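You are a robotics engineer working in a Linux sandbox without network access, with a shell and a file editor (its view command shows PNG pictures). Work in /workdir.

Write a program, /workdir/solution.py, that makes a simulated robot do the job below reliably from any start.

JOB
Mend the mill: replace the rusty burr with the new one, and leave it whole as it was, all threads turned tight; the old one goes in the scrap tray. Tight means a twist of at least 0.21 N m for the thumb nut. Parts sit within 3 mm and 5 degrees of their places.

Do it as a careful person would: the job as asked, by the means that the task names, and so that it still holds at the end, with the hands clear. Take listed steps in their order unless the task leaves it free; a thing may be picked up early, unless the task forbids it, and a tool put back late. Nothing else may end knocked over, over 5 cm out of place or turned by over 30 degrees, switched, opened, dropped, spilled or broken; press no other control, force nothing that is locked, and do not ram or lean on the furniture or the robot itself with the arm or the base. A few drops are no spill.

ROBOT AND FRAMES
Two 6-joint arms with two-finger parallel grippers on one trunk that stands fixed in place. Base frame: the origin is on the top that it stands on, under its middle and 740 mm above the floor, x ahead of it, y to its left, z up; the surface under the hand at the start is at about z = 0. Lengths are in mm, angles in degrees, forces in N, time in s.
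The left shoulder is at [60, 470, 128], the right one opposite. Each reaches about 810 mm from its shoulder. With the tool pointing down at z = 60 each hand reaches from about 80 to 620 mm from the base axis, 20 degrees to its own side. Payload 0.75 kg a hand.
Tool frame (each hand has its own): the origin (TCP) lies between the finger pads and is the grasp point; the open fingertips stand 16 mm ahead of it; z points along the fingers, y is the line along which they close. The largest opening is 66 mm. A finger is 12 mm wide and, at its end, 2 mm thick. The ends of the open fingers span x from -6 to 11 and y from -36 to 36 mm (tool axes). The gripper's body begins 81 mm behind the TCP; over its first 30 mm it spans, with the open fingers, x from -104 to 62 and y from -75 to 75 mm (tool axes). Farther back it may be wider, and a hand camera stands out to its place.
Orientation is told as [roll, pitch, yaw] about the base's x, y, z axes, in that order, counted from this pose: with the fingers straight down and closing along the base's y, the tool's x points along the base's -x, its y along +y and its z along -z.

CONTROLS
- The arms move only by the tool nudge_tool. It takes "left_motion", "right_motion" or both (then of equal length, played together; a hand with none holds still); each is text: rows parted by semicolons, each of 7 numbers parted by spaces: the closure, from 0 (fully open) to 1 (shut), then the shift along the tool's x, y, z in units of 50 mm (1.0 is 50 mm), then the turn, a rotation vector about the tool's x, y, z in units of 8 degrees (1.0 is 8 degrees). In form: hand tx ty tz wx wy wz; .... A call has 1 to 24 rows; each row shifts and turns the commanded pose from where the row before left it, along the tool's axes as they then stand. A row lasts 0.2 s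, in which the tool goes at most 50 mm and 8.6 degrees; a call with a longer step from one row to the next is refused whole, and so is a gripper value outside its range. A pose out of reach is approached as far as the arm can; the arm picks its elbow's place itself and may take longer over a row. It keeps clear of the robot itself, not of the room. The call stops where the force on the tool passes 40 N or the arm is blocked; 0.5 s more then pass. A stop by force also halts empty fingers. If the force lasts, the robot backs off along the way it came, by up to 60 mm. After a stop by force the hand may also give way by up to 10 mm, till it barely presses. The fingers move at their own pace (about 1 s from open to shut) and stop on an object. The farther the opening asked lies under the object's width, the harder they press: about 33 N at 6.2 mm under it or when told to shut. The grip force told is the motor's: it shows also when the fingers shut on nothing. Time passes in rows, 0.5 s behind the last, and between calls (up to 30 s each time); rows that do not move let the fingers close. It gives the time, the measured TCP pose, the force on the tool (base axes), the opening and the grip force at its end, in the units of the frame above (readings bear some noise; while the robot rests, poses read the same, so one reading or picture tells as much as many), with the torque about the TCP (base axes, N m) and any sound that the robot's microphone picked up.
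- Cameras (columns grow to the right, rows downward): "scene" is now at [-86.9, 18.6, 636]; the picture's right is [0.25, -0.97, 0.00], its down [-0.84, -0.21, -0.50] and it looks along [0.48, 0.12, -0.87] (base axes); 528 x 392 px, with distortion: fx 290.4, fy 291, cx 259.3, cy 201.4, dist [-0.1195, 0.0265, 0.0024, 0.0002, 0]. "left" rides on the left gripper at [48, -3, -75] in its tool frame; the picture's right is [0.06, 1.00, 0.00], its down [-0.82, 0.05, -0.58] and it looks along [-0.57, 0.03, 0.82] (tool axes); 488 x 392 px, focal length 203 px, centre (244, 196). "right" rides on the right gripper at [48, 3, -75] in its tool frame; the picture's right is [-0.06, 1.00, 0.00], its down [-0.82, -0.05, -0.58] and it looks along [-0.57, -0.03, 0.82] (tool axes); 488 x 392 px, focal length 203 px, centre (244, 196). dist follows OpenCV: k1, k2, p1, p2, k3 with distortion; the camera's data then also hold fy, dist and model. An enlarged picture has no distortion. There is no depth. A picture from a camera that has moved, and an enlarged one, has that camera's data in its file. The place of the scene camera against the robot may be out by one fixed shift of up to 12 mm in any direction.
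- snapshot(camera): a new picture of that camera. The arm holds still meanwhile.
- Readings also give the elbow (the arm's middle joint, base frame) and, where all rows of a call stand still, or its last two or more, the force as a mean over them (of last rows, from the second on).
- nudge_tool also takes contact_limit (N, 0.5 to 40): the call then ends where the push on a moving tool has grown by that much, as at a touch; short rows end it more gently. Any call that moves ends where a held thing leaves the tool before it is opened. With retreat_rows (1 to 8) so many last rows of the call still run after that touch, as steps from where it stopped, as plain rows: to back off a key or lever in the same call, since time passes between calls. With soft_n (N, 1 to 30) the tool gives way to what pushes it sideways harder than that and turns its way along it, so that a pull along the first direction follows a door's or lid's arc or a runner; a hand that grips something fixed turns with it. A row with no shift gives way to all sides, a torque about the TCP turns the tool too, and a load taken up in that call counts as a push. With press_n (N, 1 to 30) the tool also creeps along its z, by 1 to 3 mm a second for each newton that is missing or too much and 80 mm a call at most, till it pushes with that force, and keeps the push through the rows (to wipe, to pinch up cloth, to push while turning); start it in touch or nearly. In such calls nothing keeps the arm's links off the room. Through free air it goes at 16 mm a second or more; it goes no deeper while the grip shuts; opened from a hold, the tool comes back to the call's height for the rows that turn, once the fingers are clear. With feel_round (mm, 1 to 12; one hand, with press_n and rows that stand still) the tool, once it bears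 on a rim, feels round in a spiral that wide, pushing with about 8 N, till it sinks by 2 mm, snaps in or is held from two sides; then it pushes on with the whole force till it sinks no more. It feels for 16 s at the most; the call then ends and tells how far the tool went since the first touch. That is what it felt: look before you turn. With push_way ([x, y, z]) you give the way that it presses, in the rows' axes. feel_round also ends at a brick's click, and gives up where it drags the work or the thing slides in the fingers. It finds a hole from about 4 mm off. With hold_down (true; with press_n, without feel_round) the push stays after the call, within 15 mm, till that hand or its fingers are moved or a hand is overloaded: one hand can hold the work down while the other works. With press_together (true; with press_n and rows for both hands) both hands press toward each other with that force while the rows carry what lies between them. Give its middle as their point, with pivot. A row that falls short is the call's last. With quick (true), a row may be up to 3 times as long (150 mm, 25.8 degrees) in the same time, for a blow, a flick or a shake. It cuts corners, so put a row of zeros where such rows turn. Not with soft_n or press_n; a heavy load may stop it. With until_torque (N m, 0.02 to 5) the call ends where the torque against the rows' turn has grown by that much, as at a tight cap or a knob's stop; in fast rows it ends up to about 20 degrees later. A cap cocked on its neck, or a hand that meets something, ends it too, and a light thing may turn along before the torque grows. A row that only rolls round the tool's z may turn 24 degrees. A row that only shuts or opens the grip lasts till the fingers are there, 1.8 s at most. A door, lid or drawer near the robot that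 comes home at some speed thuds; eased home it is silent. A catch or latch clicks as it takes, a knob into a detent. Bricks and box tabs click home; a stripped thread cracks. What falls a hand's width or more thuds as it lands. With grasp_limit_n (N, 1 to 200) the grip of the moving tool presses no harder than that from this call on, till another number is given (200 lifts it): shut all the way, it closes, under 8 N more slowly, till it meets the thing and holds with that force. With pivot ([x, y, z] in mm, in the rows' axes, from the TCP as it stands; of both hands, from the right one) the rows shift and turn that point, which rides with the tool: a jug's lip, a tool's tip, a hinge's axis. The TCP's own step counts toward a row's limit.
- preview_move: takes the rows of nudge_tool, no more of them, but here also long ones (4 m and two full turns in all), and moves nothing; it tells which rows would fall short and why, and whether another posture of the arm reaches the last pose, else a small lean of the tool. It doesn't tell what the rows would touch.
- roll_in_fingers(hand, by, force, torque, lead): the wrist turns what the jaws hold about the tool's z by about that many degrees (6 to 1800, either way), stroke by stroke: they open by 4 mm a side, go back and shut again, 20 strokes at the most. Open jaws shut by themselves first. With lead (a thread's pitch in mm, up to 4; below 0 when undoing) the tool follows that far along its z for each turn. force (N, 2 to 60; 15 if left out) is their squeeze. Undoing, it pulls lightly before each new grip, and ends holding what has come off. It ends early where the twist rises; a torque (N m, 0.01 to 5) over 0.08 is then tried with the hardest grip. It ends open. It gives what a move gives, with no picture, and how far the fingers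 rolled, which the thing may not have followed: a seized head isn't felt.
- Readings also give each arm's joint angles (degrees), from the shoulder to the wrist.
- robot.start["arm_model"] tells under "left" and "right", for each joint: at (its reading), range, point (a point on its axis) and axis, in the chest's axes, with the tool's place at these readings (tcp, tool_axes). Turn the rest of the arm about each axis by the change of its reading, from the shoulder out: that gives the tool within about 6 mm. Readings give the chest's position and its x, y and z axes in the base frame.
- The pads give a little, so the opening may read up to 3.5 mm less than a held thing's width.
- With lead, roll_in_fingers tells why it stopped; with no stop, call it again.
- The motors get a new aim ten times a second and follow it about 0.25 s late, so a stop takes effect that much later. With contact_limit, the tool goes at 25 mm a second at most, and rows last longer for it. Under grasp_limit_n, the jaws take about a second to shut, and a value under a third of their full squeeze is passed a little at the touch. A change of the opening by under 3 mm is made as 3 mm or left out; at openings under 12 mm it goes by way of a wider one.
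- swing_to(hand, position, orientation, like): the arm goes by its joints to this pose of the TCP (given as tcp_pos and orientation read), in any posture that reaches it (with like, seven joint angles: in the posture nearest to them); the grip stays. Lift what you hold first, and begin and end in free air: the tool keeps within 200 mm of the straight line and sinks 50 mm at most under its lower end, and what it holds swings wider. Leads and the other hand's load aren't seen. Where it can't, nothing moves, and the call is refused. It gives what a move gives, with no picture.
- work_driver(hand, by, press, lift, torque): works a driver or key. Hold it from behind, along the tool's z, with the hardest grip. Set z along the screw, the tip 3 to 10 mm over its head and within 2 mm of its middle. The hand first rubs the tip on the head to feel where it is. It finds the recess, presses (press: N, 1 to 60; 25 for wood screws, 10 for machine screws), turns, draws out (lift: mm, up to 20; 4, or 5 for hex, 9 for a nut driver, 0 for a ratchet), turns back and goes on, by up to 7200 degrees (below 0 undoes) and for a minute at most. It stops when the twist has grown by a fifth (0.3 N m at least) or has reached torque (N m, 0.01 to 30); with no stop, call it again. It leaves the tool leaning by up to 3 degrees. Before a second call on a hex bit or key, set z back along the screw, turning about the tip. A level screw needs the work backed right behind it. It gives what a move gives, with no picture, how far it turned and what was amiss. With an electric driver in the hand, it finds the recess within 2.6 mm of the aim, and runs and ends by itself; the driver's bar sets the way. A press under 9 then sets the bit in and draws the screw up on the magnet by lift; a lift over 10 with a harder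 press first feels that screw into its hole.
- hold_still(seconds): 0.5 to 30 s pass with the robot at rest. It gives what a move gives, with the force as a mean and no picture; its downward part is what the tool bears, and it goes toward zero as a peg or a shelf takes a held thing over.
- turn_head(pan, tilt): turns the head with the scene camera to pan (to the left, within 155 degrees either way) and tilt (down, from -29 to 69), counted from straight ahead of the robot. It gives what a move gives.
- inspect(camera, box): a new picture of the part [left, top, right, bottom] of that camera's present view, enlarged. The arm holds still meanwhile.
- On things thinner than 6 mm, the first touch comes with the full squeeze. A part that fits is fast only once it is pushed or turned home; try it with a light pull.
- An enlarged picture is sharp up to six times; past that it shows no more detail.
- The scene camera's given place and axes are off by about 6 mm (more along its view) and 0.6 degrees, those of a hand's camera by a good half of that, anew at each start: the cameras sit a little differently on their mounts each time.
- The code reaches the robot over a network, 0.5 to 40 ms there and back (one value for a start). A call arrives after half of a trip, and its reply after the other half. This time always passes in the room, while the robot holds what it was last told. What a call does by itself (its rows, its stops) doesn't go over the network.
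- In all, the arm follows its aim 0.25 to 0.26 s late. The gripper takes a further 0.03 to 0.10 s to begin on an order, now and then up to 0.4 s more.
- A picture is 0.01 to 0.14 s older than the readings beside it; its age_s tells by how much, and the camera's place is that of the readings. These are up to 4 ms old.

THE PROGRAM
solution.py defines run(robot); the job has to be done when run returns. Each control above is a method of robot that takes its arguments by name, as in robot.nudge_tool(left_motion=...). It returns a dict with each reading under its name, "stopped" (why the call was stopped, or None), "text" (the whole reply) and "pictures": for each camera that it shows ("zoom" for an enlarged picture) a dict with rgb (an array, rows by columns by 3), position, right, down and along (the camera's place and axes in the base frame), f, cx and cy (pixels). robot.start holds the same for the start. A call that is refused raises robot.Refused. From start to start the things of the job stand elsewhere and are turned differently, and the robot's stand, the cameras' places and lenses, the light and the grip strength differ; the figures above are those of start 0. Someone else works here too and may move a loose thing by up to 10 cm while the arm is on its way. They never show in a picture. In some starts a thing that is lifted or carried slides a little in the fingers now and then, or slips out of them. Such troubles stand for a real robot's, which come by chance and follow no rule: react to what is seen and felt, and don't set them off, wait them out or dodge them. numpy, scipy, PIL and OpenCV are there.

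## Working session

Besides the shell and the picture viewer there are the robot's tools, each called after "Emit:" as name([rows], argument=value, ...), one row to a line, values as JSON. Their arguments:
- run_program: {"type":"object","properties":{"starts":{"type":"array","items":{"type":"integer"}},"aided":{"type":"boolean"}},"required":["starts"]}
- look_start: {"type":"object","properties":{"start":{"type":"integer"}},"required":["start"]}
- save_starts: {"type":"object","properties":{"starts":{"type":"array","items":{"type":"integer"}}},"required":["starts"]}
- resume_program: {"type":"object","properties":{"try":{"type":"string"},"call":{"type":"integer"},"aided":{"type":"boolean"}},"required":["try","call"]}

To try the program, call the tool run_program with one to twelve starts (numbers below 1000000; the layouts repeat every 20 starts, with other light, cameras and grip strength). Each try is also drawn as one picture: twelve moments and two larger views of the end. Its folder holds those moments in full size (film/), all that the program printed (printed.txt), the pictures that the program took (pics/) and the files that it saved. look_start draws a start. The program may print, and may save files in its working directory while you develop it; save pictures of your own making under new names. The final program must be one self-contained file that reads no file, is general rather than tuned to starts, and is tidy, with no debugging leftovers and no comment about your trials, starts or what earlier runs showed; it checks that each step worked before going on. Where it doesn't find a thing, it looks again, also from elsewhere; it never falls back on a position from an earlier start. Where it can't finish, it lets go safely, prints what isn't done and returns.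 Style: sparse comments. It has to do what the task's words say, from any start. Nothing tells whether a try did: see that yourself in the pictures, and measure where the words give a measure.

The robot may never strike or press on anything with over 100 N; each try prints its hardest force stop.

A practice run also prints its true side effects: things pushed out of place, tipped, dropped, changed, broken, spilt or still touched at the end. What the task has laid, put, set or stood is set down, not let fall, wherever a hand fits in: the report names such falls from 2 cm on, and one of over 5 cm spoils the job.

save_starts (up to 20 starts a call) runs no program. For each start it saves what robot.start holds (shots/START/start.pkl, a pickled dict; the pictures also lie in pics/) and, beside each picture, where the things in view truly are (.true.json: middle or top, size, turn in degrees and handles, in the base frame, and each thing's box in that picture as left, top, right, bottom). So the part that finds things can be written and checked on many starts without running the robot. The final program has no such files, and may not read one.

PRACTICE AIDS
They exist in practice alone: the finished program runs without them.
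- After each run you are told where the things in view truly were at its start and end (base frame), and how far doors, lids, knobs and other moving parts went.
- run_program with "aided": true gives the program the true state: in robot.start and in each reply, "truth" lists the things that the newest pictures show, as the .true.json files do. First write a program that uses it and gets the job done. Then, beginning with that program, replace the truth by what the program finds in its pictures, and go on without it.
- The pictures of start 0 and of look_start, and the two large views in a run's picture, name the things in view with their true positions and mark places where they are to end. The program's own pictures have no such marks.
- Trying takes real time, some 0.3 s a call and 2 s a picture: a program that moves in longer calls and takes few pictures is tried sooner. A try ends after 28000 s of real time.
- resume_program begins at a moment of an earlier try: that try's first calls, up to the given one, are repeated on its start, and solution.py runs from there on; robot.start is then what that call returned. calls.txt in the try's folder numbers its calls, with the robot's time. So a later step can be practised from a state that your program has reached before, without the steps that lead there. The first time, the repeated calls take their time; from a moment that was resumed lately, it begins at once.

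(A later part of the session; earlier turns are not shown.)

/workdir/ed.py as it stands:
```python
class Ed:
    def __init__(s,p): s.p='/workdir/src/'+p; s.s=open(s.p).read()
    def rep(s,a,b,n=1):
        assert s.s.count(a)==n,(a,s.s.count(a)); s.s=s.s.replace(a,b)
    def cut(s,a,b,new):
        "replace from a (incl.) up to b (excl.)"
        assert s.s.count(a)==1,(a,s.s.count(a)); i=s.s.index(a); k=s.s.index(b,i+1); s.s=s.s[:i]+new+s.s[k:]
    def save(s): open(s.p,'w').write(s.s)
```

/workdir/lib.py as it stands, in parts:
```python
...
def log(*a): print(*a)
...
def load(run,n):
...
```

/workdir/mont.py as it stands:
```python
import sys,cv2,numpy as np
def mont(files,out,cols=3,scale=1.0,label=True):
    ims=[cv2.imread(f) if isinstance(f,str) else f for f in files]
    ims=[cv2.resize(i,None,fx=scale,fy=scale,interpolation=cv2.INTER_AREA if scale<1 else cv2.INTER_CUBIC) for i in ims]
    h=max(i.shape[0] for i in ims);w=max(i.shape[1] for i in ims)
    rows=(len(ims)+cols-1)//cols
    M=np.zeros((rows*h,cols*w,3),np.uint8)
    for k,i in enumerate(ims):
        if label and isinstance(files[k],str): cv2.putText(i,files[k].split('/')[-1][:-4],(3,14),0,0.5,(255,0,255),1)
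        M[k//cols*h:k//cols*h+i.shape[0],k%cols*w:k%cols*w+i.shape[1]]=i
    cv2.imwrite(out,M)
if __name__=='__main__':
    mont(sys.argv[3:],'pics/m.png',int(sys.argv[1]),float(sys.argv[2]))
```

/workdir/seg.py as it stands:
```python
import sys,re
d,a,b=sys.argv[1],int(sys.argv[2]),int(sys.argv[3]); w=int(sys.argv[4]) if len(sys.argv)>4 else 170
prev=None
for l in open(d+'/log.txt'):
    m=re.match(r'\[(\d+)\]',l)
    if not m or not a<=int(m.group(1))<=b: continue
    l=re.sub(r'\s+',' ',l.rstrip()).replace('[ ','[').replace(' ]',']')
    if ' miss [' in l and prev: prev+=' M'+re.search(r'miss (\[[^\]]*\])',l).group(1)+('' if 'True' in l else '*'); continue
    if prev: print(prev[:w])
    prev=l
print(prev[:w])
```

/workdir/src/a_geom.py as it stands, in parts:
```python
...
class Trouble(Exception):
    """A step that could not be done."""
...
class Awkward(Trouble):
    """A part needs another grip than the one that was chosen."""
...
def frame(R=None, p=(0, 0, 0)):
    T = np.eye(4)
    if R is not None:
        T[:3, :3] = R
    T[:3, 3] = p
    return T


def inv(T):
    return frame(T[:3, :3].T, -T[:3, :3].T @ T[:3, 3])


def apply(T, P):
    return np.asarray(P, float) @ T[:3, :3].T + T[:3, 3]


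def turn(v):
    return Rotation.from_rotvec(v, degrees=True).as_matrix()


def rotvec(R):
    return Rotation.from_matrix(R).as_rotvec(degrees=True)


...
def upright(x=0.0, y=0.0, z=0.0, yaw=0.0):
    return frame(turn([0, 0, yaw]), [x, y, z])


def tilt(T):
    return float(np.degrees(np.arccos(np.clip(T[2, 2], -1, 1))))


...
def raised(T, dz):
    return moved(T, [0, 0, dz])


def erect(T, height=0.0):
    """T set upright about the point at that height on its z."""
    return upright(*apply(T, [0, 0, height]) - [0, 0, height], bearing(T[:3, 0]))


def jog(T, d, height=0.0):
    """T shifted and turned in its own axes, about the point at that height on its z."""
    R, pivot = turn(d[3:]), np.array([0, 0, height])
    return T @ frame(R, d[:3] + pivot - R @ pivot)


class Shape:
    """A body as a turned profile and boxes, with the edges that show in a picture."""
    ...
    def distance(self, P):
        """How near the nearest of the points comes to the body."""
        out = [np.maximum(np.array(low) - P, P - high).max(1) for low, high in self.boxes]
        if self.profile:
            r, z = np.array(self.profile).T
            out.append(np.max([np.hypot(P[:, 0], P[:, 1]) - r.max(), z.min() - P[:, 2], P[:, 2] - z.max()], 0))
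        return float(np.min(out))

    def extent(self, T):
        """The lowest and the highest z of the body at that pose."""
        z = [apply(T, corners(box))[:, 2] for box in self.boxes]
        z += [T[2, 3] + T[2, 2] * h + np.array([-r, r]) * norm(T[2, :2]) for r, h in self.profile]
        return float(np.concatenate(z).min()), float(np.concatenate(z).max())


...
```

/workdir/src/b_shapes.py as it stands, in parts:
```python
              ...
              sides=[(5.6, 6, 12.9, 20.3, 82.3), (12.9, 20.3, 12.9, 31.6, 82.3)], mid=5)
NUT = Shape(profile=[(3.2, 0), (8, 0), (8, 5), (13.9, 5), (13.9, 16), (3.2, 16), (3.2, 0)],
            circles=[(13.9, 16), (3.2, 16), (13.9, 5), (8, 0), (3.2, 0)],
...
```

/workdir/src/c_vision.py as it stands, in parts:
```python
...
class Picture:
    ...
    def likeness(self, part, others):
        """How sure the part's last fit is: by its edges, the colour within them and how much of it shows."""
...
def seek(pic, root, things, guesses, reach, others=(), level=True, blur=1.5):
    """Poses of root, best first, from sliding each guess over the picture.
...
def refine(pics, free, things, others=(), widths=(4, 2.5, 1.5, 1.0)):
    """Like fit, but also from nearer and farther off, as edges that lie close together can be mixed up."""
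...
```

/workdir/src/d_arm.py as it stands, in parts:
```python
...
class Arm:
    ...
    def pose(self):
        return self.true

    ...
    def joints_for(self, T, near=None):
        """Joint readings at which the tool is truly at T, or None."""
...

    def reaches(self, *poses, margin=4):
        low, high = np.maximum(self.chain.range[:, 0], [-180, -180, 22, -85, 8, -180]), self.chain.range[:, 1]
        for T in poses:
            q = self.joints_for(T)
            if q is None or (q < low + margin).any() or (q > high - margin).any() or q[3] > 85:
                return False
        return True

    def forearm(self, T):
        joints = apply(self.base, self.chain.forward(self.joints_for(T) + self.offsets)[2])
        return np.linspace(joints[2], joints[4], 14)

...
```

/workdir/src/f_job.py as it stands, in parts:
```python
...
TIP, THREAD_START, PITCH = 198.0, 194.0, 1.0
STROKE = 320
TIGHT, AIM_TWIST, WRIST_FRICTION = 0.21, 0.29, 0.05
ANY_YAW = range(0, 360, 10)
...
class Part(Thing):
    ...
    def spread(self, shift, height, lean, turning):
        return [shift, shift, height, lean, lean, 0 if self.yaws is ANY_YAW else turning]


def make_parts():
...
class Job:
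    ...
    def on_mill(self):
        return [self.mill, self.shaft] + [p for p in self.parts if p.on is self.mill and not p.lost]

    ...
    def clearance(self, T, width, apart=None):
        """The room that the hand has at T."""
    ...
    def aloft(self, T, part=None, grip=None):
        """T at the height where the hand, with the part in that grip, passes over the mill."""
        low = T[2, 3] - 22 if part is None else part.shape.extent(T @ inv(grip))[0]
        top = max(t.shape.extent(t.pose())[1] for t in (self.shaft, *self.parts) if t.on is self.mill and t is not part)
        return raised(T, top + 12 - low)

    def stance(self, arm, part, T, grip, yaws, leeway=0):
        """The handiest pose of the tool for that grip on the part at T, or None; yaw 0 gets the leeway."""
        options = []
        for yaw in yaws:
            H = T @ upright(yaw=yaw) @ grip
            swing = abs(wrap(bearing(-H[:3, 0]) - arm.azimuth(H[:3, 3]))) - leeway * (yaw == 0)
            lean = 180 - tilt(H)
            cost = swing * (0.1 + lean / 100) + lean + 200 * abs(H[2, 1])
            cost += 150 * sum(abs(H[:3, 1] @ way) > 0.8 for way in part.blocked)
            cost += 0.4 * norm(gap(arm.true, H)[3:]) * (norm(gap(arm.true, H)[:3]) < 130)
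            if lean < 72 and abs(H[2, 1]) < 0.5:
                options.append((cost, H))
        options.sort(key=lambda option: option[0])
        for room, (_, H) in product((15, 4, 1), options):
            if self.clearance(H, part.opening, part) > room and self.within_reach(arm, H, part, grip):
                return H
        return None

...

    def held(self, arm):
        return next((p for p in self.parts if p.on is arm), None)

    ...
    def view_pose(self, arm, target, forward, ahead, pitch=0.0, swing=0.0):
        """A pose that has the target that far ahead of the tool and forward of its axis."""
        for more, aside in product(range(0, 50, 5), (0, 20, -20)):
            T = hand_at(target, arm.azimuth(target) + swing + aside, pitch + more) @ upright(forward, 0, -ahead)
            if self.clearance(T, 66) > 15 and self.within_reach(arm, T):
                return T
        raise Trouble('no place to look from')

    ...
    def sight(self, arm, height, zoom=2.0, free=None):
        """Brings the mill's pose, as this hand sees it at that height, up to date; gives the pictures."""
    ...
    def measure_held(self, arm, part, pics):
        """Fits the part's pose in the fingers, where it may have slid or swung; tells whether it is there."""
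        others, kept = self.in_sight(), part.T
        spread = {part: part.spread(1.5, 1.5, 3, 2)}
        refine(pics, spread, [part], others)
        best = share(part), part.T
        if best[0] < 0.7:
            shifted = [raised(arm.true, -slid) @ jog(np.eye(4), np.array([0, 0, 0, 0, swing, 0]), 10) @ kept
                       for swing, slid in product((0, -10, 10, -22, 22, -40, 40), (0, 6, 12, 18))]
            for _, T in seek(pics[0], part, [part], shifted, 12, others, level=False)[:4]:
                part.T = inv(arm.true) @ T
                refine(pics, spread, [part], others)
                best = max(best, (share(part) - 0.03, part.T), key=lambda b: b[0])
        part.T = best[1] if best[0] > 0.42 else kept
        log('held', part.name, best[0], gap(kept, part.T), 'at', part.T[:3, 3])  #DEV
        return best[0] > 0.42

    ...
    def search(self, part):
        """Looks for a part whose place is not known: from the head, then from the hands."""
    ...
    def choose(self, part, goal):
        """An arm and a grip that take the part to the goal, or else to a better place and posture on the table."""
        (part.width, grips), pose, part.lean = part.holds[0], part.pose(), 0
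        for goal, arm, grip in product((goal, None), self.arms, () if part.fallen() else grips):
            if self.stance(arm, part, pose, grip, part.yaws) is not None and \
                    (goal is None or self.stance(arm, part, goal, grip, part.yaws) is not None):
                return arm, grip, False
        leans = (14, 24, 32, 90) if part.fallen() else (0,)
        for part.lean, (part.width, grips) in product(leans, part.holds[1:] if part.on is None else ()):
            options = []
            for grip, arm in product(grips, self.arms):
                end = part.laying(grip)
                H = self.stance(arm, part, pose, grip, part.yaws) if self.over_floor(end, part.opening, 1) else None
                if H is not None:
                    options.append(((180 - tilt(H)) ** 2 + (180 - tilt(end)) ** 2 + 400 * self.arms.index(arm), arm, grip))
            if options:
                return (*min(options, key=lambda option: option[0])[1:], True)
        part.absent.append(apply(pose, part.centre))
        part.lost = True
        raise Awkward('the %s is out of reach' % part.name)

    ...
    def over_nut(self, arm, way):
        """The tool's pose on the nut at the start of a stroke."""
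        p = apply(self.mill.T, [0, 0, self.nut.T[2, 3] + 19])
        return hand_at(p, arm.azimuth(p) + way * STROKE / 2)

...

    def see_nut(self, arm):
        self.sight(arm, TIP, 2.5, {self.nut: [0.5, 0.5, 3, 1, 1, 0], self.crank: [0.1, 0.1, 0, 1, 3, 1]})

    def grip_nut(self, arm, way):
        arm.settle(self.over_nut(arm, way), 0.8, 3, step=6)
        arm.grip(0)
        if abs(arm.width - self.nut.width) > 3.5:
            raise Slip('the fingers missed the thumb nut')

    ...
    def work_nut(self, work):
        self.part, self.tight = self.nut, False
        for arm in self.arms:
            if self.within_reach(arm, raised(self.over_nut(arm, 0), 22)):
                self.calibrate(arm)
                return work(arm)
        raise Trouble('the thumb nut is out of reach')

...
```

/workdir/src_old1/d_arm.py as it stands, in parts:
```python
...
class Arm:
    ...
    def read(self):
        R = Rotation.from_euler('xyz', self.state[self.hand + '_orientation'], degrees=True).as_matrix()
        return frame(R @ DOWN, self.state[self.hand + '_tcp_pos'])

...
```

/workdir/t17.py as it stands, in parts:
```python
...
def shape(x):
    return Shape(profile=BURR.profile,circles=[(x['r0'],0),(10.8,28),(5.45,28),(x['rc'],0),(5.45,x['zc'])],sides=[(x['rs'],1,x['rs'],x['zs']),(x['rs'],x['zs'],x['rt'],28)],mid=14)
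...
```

```bash
cd /workdir && cat > /tmp/e5.py <<'EOF'
from ed import Ed
e=Ed('d_arm.py')
e.cut("    def reaches(self","    def forearm(self",'''    def reaches(self, *poses, margin=4):
        """A margin below zero lets the arm come nearer to being stretched out."""
        low = np.maximum(self.chain.range[:, 0] + max(margin, 1), np.array([-180, -180, 22, -85, 8, -180]) + margin)
        high = self.chain.range[:, 1] - max(margin, 1)
        for T in poses:
            q = self.joints_for(T)
            if q is None or (q < low).any() or (q > high).any() or q[3] > 85:
                return False
        return True

''')
e.save()
e=Ed('f_job.py')
e.cut("        for room, (_, H) in product((15, 4, 1), options):","    def held(self, arm):",'''        for (room, margin), (_, H) in product(((15, 4), (4, 4), (1, 0), (1, STRETCHED)), options):
            top = self.aloft((erect(H @ inv(grip)) @ grip) if tilt(T) < 10 else H, part, grip)
            if self.clearance(H, part.opening, part) > room and self.within_reach(arm, H, top, margin):
                return H
        return None

    def within_reach(self, arm, T, top, margin=4):
        return arm.reaches(T, top, margin=margin) and all(
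            t.shape.distance(apply(inv(t.pose()), arm.forearm(T))) > 55 for t in self.on_mill() + self.fixed[:1])

''')
e.rep("> 15 and self.within_reach(arm, T):","> 15 and self.within_reach(arm, T, self.aloft(T)):")
e.rep("""        for arm in self.arms:
            if self.within_reach(arm, raised(self.over_nut(arm, 0), 22)):
""","""        for margin, arm in product((4, STRETCHED), self.arms):
            if self.within_reach(arm, self.over_nut(arm, 0), raised(self.over_nut(arm, 0), 22), margin):
""")
e.rep("STROKE = 320\n","STROKE, STRETCHED = 320, -10\n")
e.rep("""        part.absent.append(apply(pose, part.centre))
        part.lost = True
        raise Awkward(""","""        if part.on is self.mill:
            raise Trouble('the %s cannot be reached on the mill' % part.name)
        part.absent.append(apply(pose, part.centre))
        part.lost = True
        raise Awkward(""")
e.cut("    def see_nut(self, arm):","    def grip_nut(",'''    def see_nut(self, arm):
        """Measures the nut, which marks the axis, and the crank, which droops while the nut is loose."""
        nut, crank = self.nut, self.crank
        self.sight(arm, TIP, 2.5, {nut: [0.5, 0.5, 3, 0, 0, 0], crank: [0, 0, 0, 0, 3, 0]})
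        self.mill.T, nut.T = self.mill.T @ upright(*nut.T[:2, 3]), upright(z=nut.T[2, 3])
        crank.T = frame(turn([0, np.clip(rotvec(crank.T[:3, :3])[1], 0, 5), 0]), [0, 0, crank.seat])

''')
e.cut("            shifted = [raised(arm.true, -slid)","            for _, T in seek(pics[0], part",'''            axis = np.eye(6)[3 if part is self.hopper else 4]
            shifted = [raised(arm.true, -slid) @ jog(np.eye(4), swing * axis, 10) @ kept
                       for swing, slid in product((0, -7, 7, -14, 14, -22, 22, -32, 32, -44, 44), (0, 6, 12, 18))]
''')
e.save()
EOF
python3 /tmp/e5.py; cat > t22.py <<'EOF'
from lib import *
import lib,re
lib.note=lambda *a,**k:None
def test(run,n):
    r=load('runs/'+run,n); nut=make_parts()[-1]; nut.T=r['poses']['thumb nut']; out=[]
    T0=nut.T
    for flip in (0,180):
        nut.T=T0@upright(z=10.5)@frame(turn([flip,0,0]))@upright(z=-10.5)
        if flip: nut.T=raised(nut.T,0)
        refine(r['P'],{nut:nut.spread(5,5,5,5)},[nut],r['fingers'],(6,4,2.5,1.5,1))
        out.append('%.2f low %.1f'%(r['P'][-1].likeness(nut,r['fingers']),nut.shape.extent(nut.T)[0]))
    print(run,n,out)
for n in (339,340,341,342): test('044_start1022',n)
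for d in sorted(glob.glob('runs/044_*')+glob.glob('runs/039_*')):
    m=re.search(r'NOTE (\d+) locate thumb',open(d+'/log.txt').read())
    if m: test(d[5:],int(m[1]))
EOF
python3 t22.py; python3 mont.py 3 0.8 runs/044_start1022/n339_1* runs/044_start1022/n051_1* runs/044_start1022/n346_1*
```

```text
044_start1022 339 ['0.69 low -6.3', '0.62 low -0.7']
044_start1022 340 ['0.69 low -5.4', '0.66 low -0.3']
044_start1022 341 ['0.72 low -5.7', '0.66 low -0.2']
044_start1022 342 ['0.72 low -5.0', '0.70 low -0.0']
039_start1 45 ['0.78 low -0.6', '0.52 low 4.2']
039_start12 52 ['0.75 low -1.6', '0.50 low 3.2']
039_start24 54 ['0.72 low 0.1', '0.50 low 5.0']
039_start25 55 ['0.79 low 0.0', '0.53 low 4.9']
039_start28 48 ['0.73 low 0.4', '0.49 low 5.4']
039_start30 45 ['0.71 low -0.1', '0.49 low 4.8']
039_start31 51 ['0.74 low -0.2', '0.49 low 4.8']
039_start33 53 ['0.76 low -0.6', '0.52 low 4.2']
044_start1014 52 ['0.75 low -1.1', '0.49 low 3.9']
044_start1022 51 ['0.77 low 0.1', '0.51 low 5.1']
044_start1023 54 ['0.76 low -1.3', '0.53 low 3.4']
044_start1035 48 ['0.67 low 1.2', '0.46 low 6.0']
044_start1036 49 ['0.77 low 0.1', '0.50 low 5.0']
044_start1040 49 ['0.73 low 1.0', '0.50 low 5.9']
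044_start1048 54 ['0.75 low -0.1', '0.52 low 4.8']
```

View /workdir/pics/m.png

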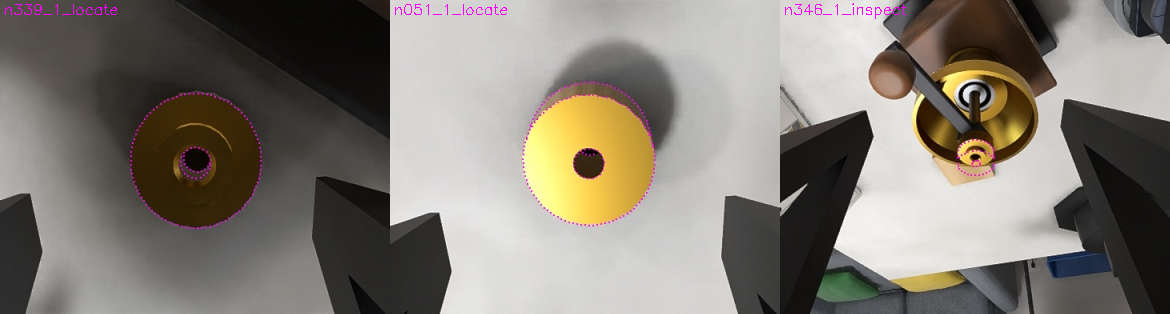

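```bash
cd /workdir && cat > /tmp/e6.py <<'EOF'
from ed import Ed
e=Ed('b_shapes.py')
e.cut("NUT = Shape(","TRAY = ",'''NUT = Shape(profile=[(4.4, 0), (8, 0), (8, 5), (13.9, 5), (13.9, 16), (3.2, 16), (3.2, 1.3), (4.4, 0)],
            circles=[(13.9, 16), (3.2, 16), (13.9, 5), (8, 0)],
            from_below=[(13.9, 16), (13.9, 5), (8, 0), (4.4, 0), (3.2, 1.3)],
            sides=[(13.9, 5, 13.9, 16), (8, 0, 8, 5)], mid=12)
''')
e.save()
EOF
python3 /tmp/e6.py; python3 t22.py | head -6; python3 seg.py runs/044_start1019 561 611 200 | grep "NOTE\|TRUTH crank\|TROUBLE\|held\|down\|touch\|CHECK" | grep -v "NOTE [0-9]* mill" | sed 's/ mill \[.*//; s/np.float64//g' | cut -c1-150 | head -50
```

```text
044_start1022 339 ['0.71 low -5.7', '0.62 low -0.6']
044_start1022 340 ['0.71 low -5.4', '0.66 low -0.3']
044_start1022 341 ['0.72 low -5.4', '0.63 low -0.3']
044_start1022 342 ['0.72 low -5.0', '0.73 low 0.1']
039_start1 45 ['0.80 low -0.6', '0.49 low 4.2']
039_start12 52 ['0.77 low -1.5', '0.48 low 3.1']
[561] NOTE 117 recognise crank 0.68 [235.9 -209.51 3.26] 8.32 [((-0.15), 86), (0.06, 96), (0.55, 175), (0.26, 169), (0.08, 92), (0.01, 175), (0.68, 8)
[561] CHECKPOINT step561 real 1106
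[565] NOTE 118 locate crank 0.41 [233.76 -205.53 -6.39] 13.76
[565] NOTE 119 recognise crank 0.62 [237.89 -211.23 14.34] 87.60 [(0.62, 88), (0.46, 99), (0.42, 100), (0.51, 174), (0.45, 95), (0.46, 90), (0.42, 95)
[566] NOTE 120 locate crank 0.63 [238.03 -210.98 14.6] 87.52
[566] TROUBLE Awkward the crank needs another grip crank
[566] TRUTH crank [238.0, -167.0, 14.0] 60.00 72
[566] CHECKPOINT step566 real 1118
[572] NOTE 121 locate crank 0.61 [236.15 -209.5 7.95] 72.37
[572] TROUBLE Awkward the crank needs another grip crank
[572] TRUTH crank [238.0, -167.0, 14.0] 60.00 72
[572] CHECKPOINT step572 real 1130
[577] NOTE 122 locate crank 0.80 [235.34 -208.61 9.52] 72.90
[577] TROUBLE Awkward the crank needs another grip crank
[577] TRUTH crank [238.0, -167.0, 14.0] 60.00 72
[577] CHECKPOINT step577 real 1144
[582] NOTE 123 locate crank 0.68 [235.27 -208.48 8.4] 69.61
[582] TROUBLE Awkward the crank needs another grip crank
[582] TRUTH crank [238.0, -167.0, 14.0] 60.00 72
[582] CHECKPOINT step582 real 1158
[589] NOTE 124 locate crank 0.84 [235.07 -209.7 11.1] 72.08
[592] NOTE 125 locate crank 0.85 [234.97 -209.91 11.33] 72.45
[597] touch crank 13.78 [-9.6 -9.4 29.5] [-2.37 5.86 13.28 2.39 -1.2 -1.08]
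[598] TROUBLE Awkward something is in the way of the fingers at the crank crank
[598] TRUTH crank [238.0, -167.0, 14.0] 60.00 72
[598] CHECKPOINT step598 real 1191
[606] NOTE 126 locate crank 0.80 [235.04 -208.5 9.37] 71.82
[606] TROUBLE Awkward the crank needs another grip crank
[606] TRUTH crank [238.0, -167.0, 14.0] 60.00 72
```

```bash
cd /workdir && wc -l src/*.py && cat build.py && sed -n 1,330p src/f_job.py
```

```text
  225 src/a_geom.py
   43 src/b_shapes.py
  243 src/c_vision.py
  282 src/d_arm.py
   70 src/dev.py
   55 src/e_table.py
  937 src/f_job.py
 1855 total
import sys,glob,re,pickle,zlib,base64,io
# usage: build.py final | build.py main.py [run_dir checkpoint]
parts=sorted(glob.glob('src/[a-z]_*.py'))
src=''.join(open(p).read() for p in parts)
if sys.argv[1]=='final':
    src=''.join(l for l in src.splitlines(True) if '#DEV' not in l)
    open('solution.py','w').write(src)
else:
    src+='\n'+open('src/dev.py').read()
    if len(sys.argv)>2:
        blob=open(f'{sys.argv[2]}/ck_{sys.argv[3]}.bin','rb').read()
        st=pickle.load(open(f'{sys.argv[2]}/start.pkl','rb'))
        src+='\nSTATE=%r\n'%base64.b64encode(zlib.compress(pickle.dumps((st,blob)))).decode()
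        print([l for l in open(f'{sys.argv[2]}/log.txt') if 'CHECKPOINT '+sys.argv[3].replace('_',' ')+' real' in l])
    src+='\n'+open('exp/common.py').read()+'\n'+open(sys.argv[1]).read()
    open('solution.py','w').write(src)
compile(src,'solution.py','exec')


# ---------------------------------------------------------------- the job

TIP, THREAD_START, PITCH = 198.0, 194.0, 1.0
STROKE, STRETCHED = 320, -10
TIGHT, AIM_TWIST, WRIST_FRICTION = 0.21, 0.29, 0.05
ANY_YAW = range(0, 360, 10)
NEARLY = [3, 3, 2, 0.4, 0.4, 0.5]


def pinch(height, ahead, pitch=0.0, aside=0.0):
    """A grip, in the part's frame: the pads meet it at that height, that far ahead of the TCP."""
    return hand_at([0, aside, height], 0, pitch) @ upright(-3, 0, -ahead)


def fan(height, ahead, pitches=range(-175, 180, 10), aside=0.0):
    return [pinch(height, ahead, pitch, aside) for pitch in pitches]


class Part(Thing):
    """A part of the mill, with its seat on the shaft and the heights where it can catch on the way there.

    Its holds are pairs of a width and grips: the first for working with it, the others for picking it up anyhow.
    """

    def __init__(self, name, shape, tint, radius, seat, gates, spare, holds, yaws=ANY_YAW):
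        super().__init__(name, shape, upright(z=seat))
        self.tint, self.radius, self.seat, self.gates = tint, radius, seat, gates
        self.spare, self.holds, self.yaws = spare, holds, yaws
        self.width, self.rest, self.lean, self.play = holds[0][0], seat, 0, 2.4
        self.centre = np.array([0, 0, shape.mid]) if yaws is ANY_YAW else np.array([41.0, 0, 5])
        self.lost = self.handled = self.balked = False
        self.blocked, self.absent = [], []

    @property
    def opening(self):
        return min(66, self.width + self.spare)

    def seated(self):
        lean = 8 if self.name == 'crank' else 5
        return (norm(self.T[:2, 3]) < self.play and self.seat - 4 < self.T[2, 3] < self.rest + 2.8
                and tilt(self.T) < lean and (self.yaws is ANY_YAW or abs(bearing(self.T[:3, 0])) < 10))

    def fallen(self):
        return tilt(self.pose()) > 33

    def laying(self, grip):
        """The tool's pose for setting the part down at the origin from that grip, leaning as planned."""
        turns = [turn(side * self.lean * grip[:3, 1]) for side in (1, -1)]
        T = max((frame(R, -R @ self.centre) for R in turns), key=lambda T: tilt(T @ grip))
        return raised(T, -self.shape.extent(T)[0]) @ grip

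    def spread(self, shift, height, lean, turning):
        return [shift, shift, height, lean, lean, 0 if self.yaws is ANY_YAW else turning]


def make_parts():
    burr = 19, 97, (TIP, 188, 178), 13, [(37, fan(10, 11, (33, 40, 47))), (37, fan(10, 10))]
    ring = [(52.5, fan(22, 5, (25, 35, 45))), (52.5, fan(17, 7))]
    hopper = [(3.5, fan(44, 9, [0], -50.5) + fan(44, 9, [0], 50.5)),
              (3.5, fan(46, 10, range(-50, 51, 10), -50.5) + fan(46, 10, range(-50, 51, 10), 50.5)),
              (61, fan(4, 11, range(115, 250, 10)))]
    crank = [(20, [upright(yaw=yaw) @ pinch(5, 11.5) for yaw in (0, 180)]),
             (25.5, [upright(82.3, yaw=yaw) @ grip for yaw in (90, 270) for grip in fan(26, 8)])]
    nut = [(26.5, [pinch(10.5, 7.5)]), (26.5, fan(10.5, 7.5)), (26.5, fan(9, 12.5))]
    return [Part('rusty burr', BURR, RUST, *burr), Part('new burr', BURR, STEEL, *burr),
            Part('ring burr', RING, STEEL, 27, 93, (97,), 14, ring),
            Part('hopper', HOPPER, BRASS, 52, 119, (127,), 20, hopper),
            Part('crank', CRANK, IRON, 55, 178, (TIP, 188), 18, crank, (0,)),
            Part('thumb nut', NUT, BRASS, 14, 188, (TIP,), 17, nut)]


class Job:
    def __init__(self, robot):
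        self.robot, self.head = robot, Head(robot)
        self.arms = [Arm(robot, 'left'), Arm(robot, 'right')]
        self.mill = Thing('mill', MILL, np.eye(4))
        self.shaft = Thing('shaft', SHAFT, np.eye(4), self.mill)
        self.tray = Thing('scrap tray', TRAY, np.eye(4))
        self.fixed = [Thing('mast', MAST, np.eye(4))]
        self.fixed += [Thing('arm base', ARM_BASE, upright(*arm.shoulder[:2])) for arm in self.arms]
        self.parts = self.old, self.new, self.ring, self.hopper, self.crank, self.nut = make_parts()
        for part in self.parts:
            part.on = self.mill
        self.nut.rest = THREAD_START
        self.new.on, self.new.lost = None, True
        self.threaded = self.tight = True
        self.checked, self.map, self.part = False, None, None

    def on_mill(self):
        return [self.mill, self.shaft] + [p for p in self.parts if p.on is self.mill and not p.lost]

    def landmarks(self):
        covered = (self.ring, self.old, self.new) if self.hopper.on is self.mill else ()
        return [t for t in self.on_mill() if t not in covered]

    def in_sight(self):
        """All that can hide an edge."""
        parts = [p for p in self.parts if not p.lost or p.on is self.mill]
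        return [self.mill, self.shaft] + parts + [arm.fingers for arm in self.arms]

    # ------------------------------------------------------------ moving about

    def over_floor(self, T, width, floor):
        return apply(T, HAND_BODY)[:, 2].min() > floor + 16 and finger_bulk(width).extent(T)[0] > floor - 2

    def clearance(self, T, width, apart=None):
        """The room that the hand has at T."""
        if not self.over_floor(T, width, min(0, apart.shape.extent(apart.pose())[0]) if apart else 0):
            return 0.0
        body = apply(T, HAND_BODY)
        points = np.vstack([body] + [apply(T, corners(box)) for box in finger_bulk(width).boxes])
        things = [self.mill, self.shaft, self.tray, *self.fixed]
        things += [p for p in self.parts if p is not apart and not p.lost and p.on not in self.arms]
        seated = apart is not None and norm(T[:2, 3] - self.mill.T[:2, 3]) < 60 and T[2, 3] > 100
        return min(t.shape.distance(apply(inv(t.pose()), body if seated else points)) for t in things)

    def aloft(self, T, part=None, grip=None):
        """T at the height where the hand, with the part in that grip, passes over the mill."""
        low = T[2, 3] - 22 if part is None else part.shape.extent(T @ inv(grip))[0]
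        top = max(t.shape.extent(t.pose())[1] for t in (self.shaft, *self.parts) if t.on is self.mill and t is not part)
        return raised(T, top + 12 - low)

    def stance(self, arm, part, T, grip, yaws, leeway=0):
        """The handiest pose of the tool for that grip on the part at T, or None; yaw 0 gets the leeway."""
        options = []
        for yaw in yaws:
            H = T @ upright(yaw=yaw) @ grip
            swing = abs(wrap(bearing(-H[:3, 0]) - arm.azimuth(H[:3, 3]))) - leeway * (yaw == 0)
            lean = 180 - tilt(H)
            cost = swing * (0.1 + lean / 100) + lean + 200 * abs(H[2, 1])
            cost += 150 * sum(abs(H[:3, 1] @ way) > 0.8 for way in part.blocked)
            cost += 0.4 * norm(gap(arm.true, H)[3:]) * (norm(gap(arm.true, H)[:3]) < 130)
            if lean < 72 and abs(H[2, 1]) < 0.5:
                options.append((cost, H))
        options.sort(key=lambda option: option[0])
        for (room, margin), (_, H) in product(((15, 4), (4, 4), (1, 0), (1, STRETCHED)), options):
            top = self.aloft((erect(H @ inv(grip)) @ grip) if tilt(T) < 10 else H, part, grip)
            if self.clearance(H, part.opening, part) > room and self.within_reach(arm, H, top, margin):
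                return H
        return None

    def within_reach(self, arm, T, top, margin=4):
        return arm.reaches(T, top, margin=margin) and all(
            t.shape.distance(apply(inv(t.pose()), arm.forearm(T))) > 55 for t in self.on_mill() + self.fixed[:1])

    def held(self, arm):
        return next((p for p in self.parts if p.on is arm), None)

    def travel(self, arm, T):
        """Up, across and down to T, with the other arm out of the way."""
        self.park(*(other for other in self.arms if other is not arm))
        self.fly(arm, T)

    def fly(self, arm, T):
        part = self.held(arm)
        load = (part, inv(part.T)) if part else ()
        path = [raised(P, max(0, self.aloft(P, *load)[2, 3] - P[2, 3])) for P in (arm.true, T)]
        ease = np.r_[80 * unit(np.r_[arm.shoulder[:2] - arm.true[:2, 3], 0]), 50 * np.cross(UP, arm.true[:3, 2])]
        eased = [moved(path[0], ease * k * way) for k in np.arange(9) / 8 for way in np.repeat(np.eye(2), 3, 1)]
        path[0] = next((P for P in eased if arm.reaches(P, margin=0)), path[0])
        q = arm.joints_for(T)
        if q is None:
            raise Trouble('a pose is out of reach')
        if abs(q[5] - arm.q[5]) > 80:
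            between = arm.chain.forward((q + arm.q) / 2 + arm.offsets)[0]
            path.insert(1, frame(between[:3, :3], (path[0][:3, 3] + path[1][:3, 3]) / 2))
        arm.move(*path, T, step=30 if part else 38)
        if part:
            self.check_held(arm, part)

    def check_held(self, arm, part):
        """A thin wall leaves too small an opening to tell by, so then it looks."""
        if arm.width < 1.5 and not (part.width < 6 and self.measure_held(arm, part, [arm.look()])):
            raise Slip('the %s is not in the fingers' % part.name)

    def park(self, *arms):
        for arm in arms:
            T = hand_at([arm.shoulder[0] + 230, arm.shoulder[1], 300], 0)
            if norm(gap(arm.true, T)) > 30:
                self.fly(arm, T)

    def view_pose(self, arm, target, forward, ahead, pitch=0.0, swing=0.0):
        """A pose that has the target that far ahead of the tool and forward of its axis."""
        for more, aside in product(range(0, 50, 5), (0, 20, -20)):
            T = hand_at(target, arm.azimuth(target) + swing + aside, pitch + more) @ upright(forward, 0, -ahead)
            if self.clearance(T, 66) > 15 and self.within_reach(arm, T, self.aloft(T)):
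                return T
        raise Trouble('no place to look from')

    # ------------------------------------------------------------ finding things

    def survey(self):
        """Finds the mill and the tray with the scene camera and maps the bare table."""
        self.park(*self.arms)
        for pan in (None, 0, 25, -25):
            if pan is not None:
                self.robot.turn_head(pan=pan, tilt=60)
            pic = self.head.look()
            if self.find_mill(pic) and self.find_tray(pic):
                self.find_leaflet(pic)
                self.map = self.map or Map(pic)
                self.arms.sort(key=lambda arm: norm(arm.shoulder[:2] - self.mill.T[:2, 3]))
                return
        raise Trouble('the mill or the scrap tray was not found')

    def find_mill(self, pic):
        mill = self.mill
        things = [t for t in self.landmarks() if t is not self.crank]
        if self.map is None:
            places = [upright(x, y) for x in range(120, 500, 80) for y in range(-400, 401, 80)]
            start = seek(pic, mill, [self.hopper, self.nut], places, 28)[0][1]
            guesses = [start @ upright(yaw=a) for a in range(0, 90, 10)]
        else:
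            guesses = [moved(erect(mill.T), [x, y, -mill.T[2, 3], 0, 0, a])
                       for x, y, a in product((-70, 0, 70), (-70, 0, 70), range(-40, 41, 10))]
        mill.T = seek(pic, mill, things, guesses, 22)[0][1]
        spread = {mill: [15, 15, 10, 0.6, 0.6, 5]}
        fit([pic], spread, things)
        near = self.head.look(apply(mill.T, [0, 0, 110]), 2.8)
        fit([near], spread, things, widths=(6, 4, 2.5, 1.5, 1))
        found = share(*things) > 0.45
        if self.map is None:
            options = []
            for T in [mill.T @ upright(yaw=a) for a in range(0, 360, 90)]:
                mill.T = T
                fit([near], {mill: [0.3] * 6}, [self.crank], things, (2, 1.2))
                options.append((share(self.crank), T))
            mill.T = max(options, key=lambda option: option[0])[1]
            log('crank', [round(o[0], 2) for o in options])  #DEV
        note('mill', [near], self.on_mill(), share(*things), mill.T[:3, 3], bearing(mill.T[:3, 0]), tilt(mill.T))  #DEV
        if found:
            level = erect(mill.T)
            level[2, 3] = 0
            correction = level @ inv(mill.T)
            self.head.error, pic.T, mill.T = correction @ self.head.error, correction @ pic.T, level
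        return found

    def find_tray(self, pic):
        T = Map(pic, 18).tray()
        if T is not None:
            self.tray.T = T
        return T is not None

    def find_leaflet(self, pic):
        page = Thing('page', LEAFLET_OUTLINE, np.eye(4))
        guesses = [upright(x, y, 0, a) for x, y, a in product((400, 480, 560), range(-320, 321, 80), range(-30, 31, 6))]
        page.T = seek(pic, page, [page], guesses, 22)[0][1]
        fit([pic], {page: [10, 10, 3, 1, 3, 4]}, [page])
        log('leaflet', share(page), apply(page.T, [96, 0, 133]), bearing(page.T[:3, 0]))  #DEV
        if share(page) > 0.42:
            self.fixed[3:] = [Thing('leaflet', LEAFLET, erect(page.T, 130))]

    def calibrate(self, arm):
        """Learns the arm's errors from views of the mill, which the scene camera checks has stayed put."""
        for _ in range(3):
            if arm.views:
                return
            self.park(*self.arms)
            for yaw in np.array([45, 0, -45]) * -np.sign(arm.shoulder[1]):
                arm.move(hand_at(arm.true[:3, 3], yaw))
                if arm.find_mount():
                    break
            self.survey()
            anchor = self.mill.T
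            for forward, ahead, pitch in ((130, 150, 0), (140, 100, 25), (30, 110, 0)):
                self.travel(arm, self.view_pose(arm, apply(anchor, [0, 0, 150]), forward, ahead, pitch))
                information = self.measure(arm, 120, 1.8, [8, 8, 8, 3, 3, 3], 20 if arm.views else 45)[1]
                if information is not None:
                    arm.learn(self.mill.T, information, anchor, MILL.mid)
                self.mill.T = anchor
            self.survey()
            if len(arm.views) < 2 or norm(gap(anchor, self.mill.T)) > 4:
                arm.views = []
        if not arm.views:
            raise Trouble('the %s hand does not see the mill' % arm.hand)

    def measure(self, arm, height, zoom, spread, reach=0, free=None):
        """Fits the mill, and any free parts, to new pictures; their information is None if it isn't there."""
        mill, things, others = self.mill, self.landmarks(), self.in_sight()
        wide, part, kept = arm.look(), self.held(arm), self.mill.T
        if reach:
            guesses = [mill.T @ upright(yaw=a) for a in (0, -4, 4, -8, 8)]
            mill.T = seek(wide, mill, things, guesses, reach, others, level=False)[0][1]
            fit([wide], {mill: spread}, things, others)
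        pics = [wide, arm.look(apply(mill.T, [0, 0, height]), zoom)]
        if part and not self.measure_held(arm, part, pics):
            mill.T = kept
            raise Stuck('the %s has shifted in the fingers' % part.name)
        information = refine(pics, {mill: spread, **(free or {})}, things, others, (8, 6, 4, 3, 2, 1.5, 1, 1))
        note('sight', pics, things + [part] * bool(part), 'all %.2f' % share(*things), ' '.join('%s %.2f' % (t.name[:3], share(t)) for t in things), mill.T[:3, 3], rotvec(mill.T[:3, :3]), *['%s %s' % (t.name, gap(np.eye(4), t.T).round(1)) for t in free or ()], others=others)  #DEV
        return pics, information if share(*things) > 0.4 else None

    def sight(self, arm, height, zoom=2.0, free=None):
        """Brings the mill's pose, as this hand sees it at that height, up to date; gives the pictures."""
        kept = {t: t.T for t in self.on_mill()}
        for spread, reach in ((NEARLY, 0), ([8, 8, 3, 0.5, 0.5, 3], 50)):
            pics, information = self.measure(arm, height, zoom, spread, reach, free)
            stands = tilt(self.mill.T) < 3 and abs(self.mill.T[2, 3]) < 6
            if information is not None and (stands if reach else share(*self.landmarks()) > 0.55):
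                self.mill.T = erect(self.mill.T, height)
                return pics
            for thing, T in kept.items():
                thing.T = T
        raise Astray('the mill is not where it was')

    def measure_held(self, arm, part, pics):
        """Fits the part's pose in the fingers, where it may have slid or swung; tells whether it is there."""
        others, kept = self.in_sight(), part.T
        spread = {part: part.spread(1.5, 1.5, 3, 2)}
        refine(pics, spread, [part], others)
        best = share(part), part.T
        if best[0] < 0.7:
            axis = np.eye(6)[3 if part is self.hopper else 4]
            shifted = [raised(arm.true, -slid) @ jog(np.eye(4), swing * axis, 10) @ kept
                       for swing, slid in product((0, -7, 7, -14, 14, -22, 22, -32, 32, -44, 44), (0, 6, 12, 18))]
            for _, T in seek(pics[0], part, [part], shifted, 12, others, level=False)[:4]:
                part.T = inv(arm.true) @ T
                refine(pics, spread, [part], others)
                best = max(best, (share(part) - 0.03, part.T), key=lambda b: b[0])
        part.T = best[1] if best[0] > 0.42 else kept
        log('held', part.name, best[0], gap(kept, part.T), 'at', part.T[:3, 3])  #DEV
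        return best[0] > 0.42

    def floor_under(self, pic, uv, height):
        """Where the middle of a loose thing at that pixel is, on the mill's lid or else on the table."""
        p = pic.on_level(uv, 93 + height)
        on_lid = np.abs(apply(inv(self.mill.T), p)[:2]).max() < 63
        return p if on_lid else pic.on_level(uv, 3 + height)
```

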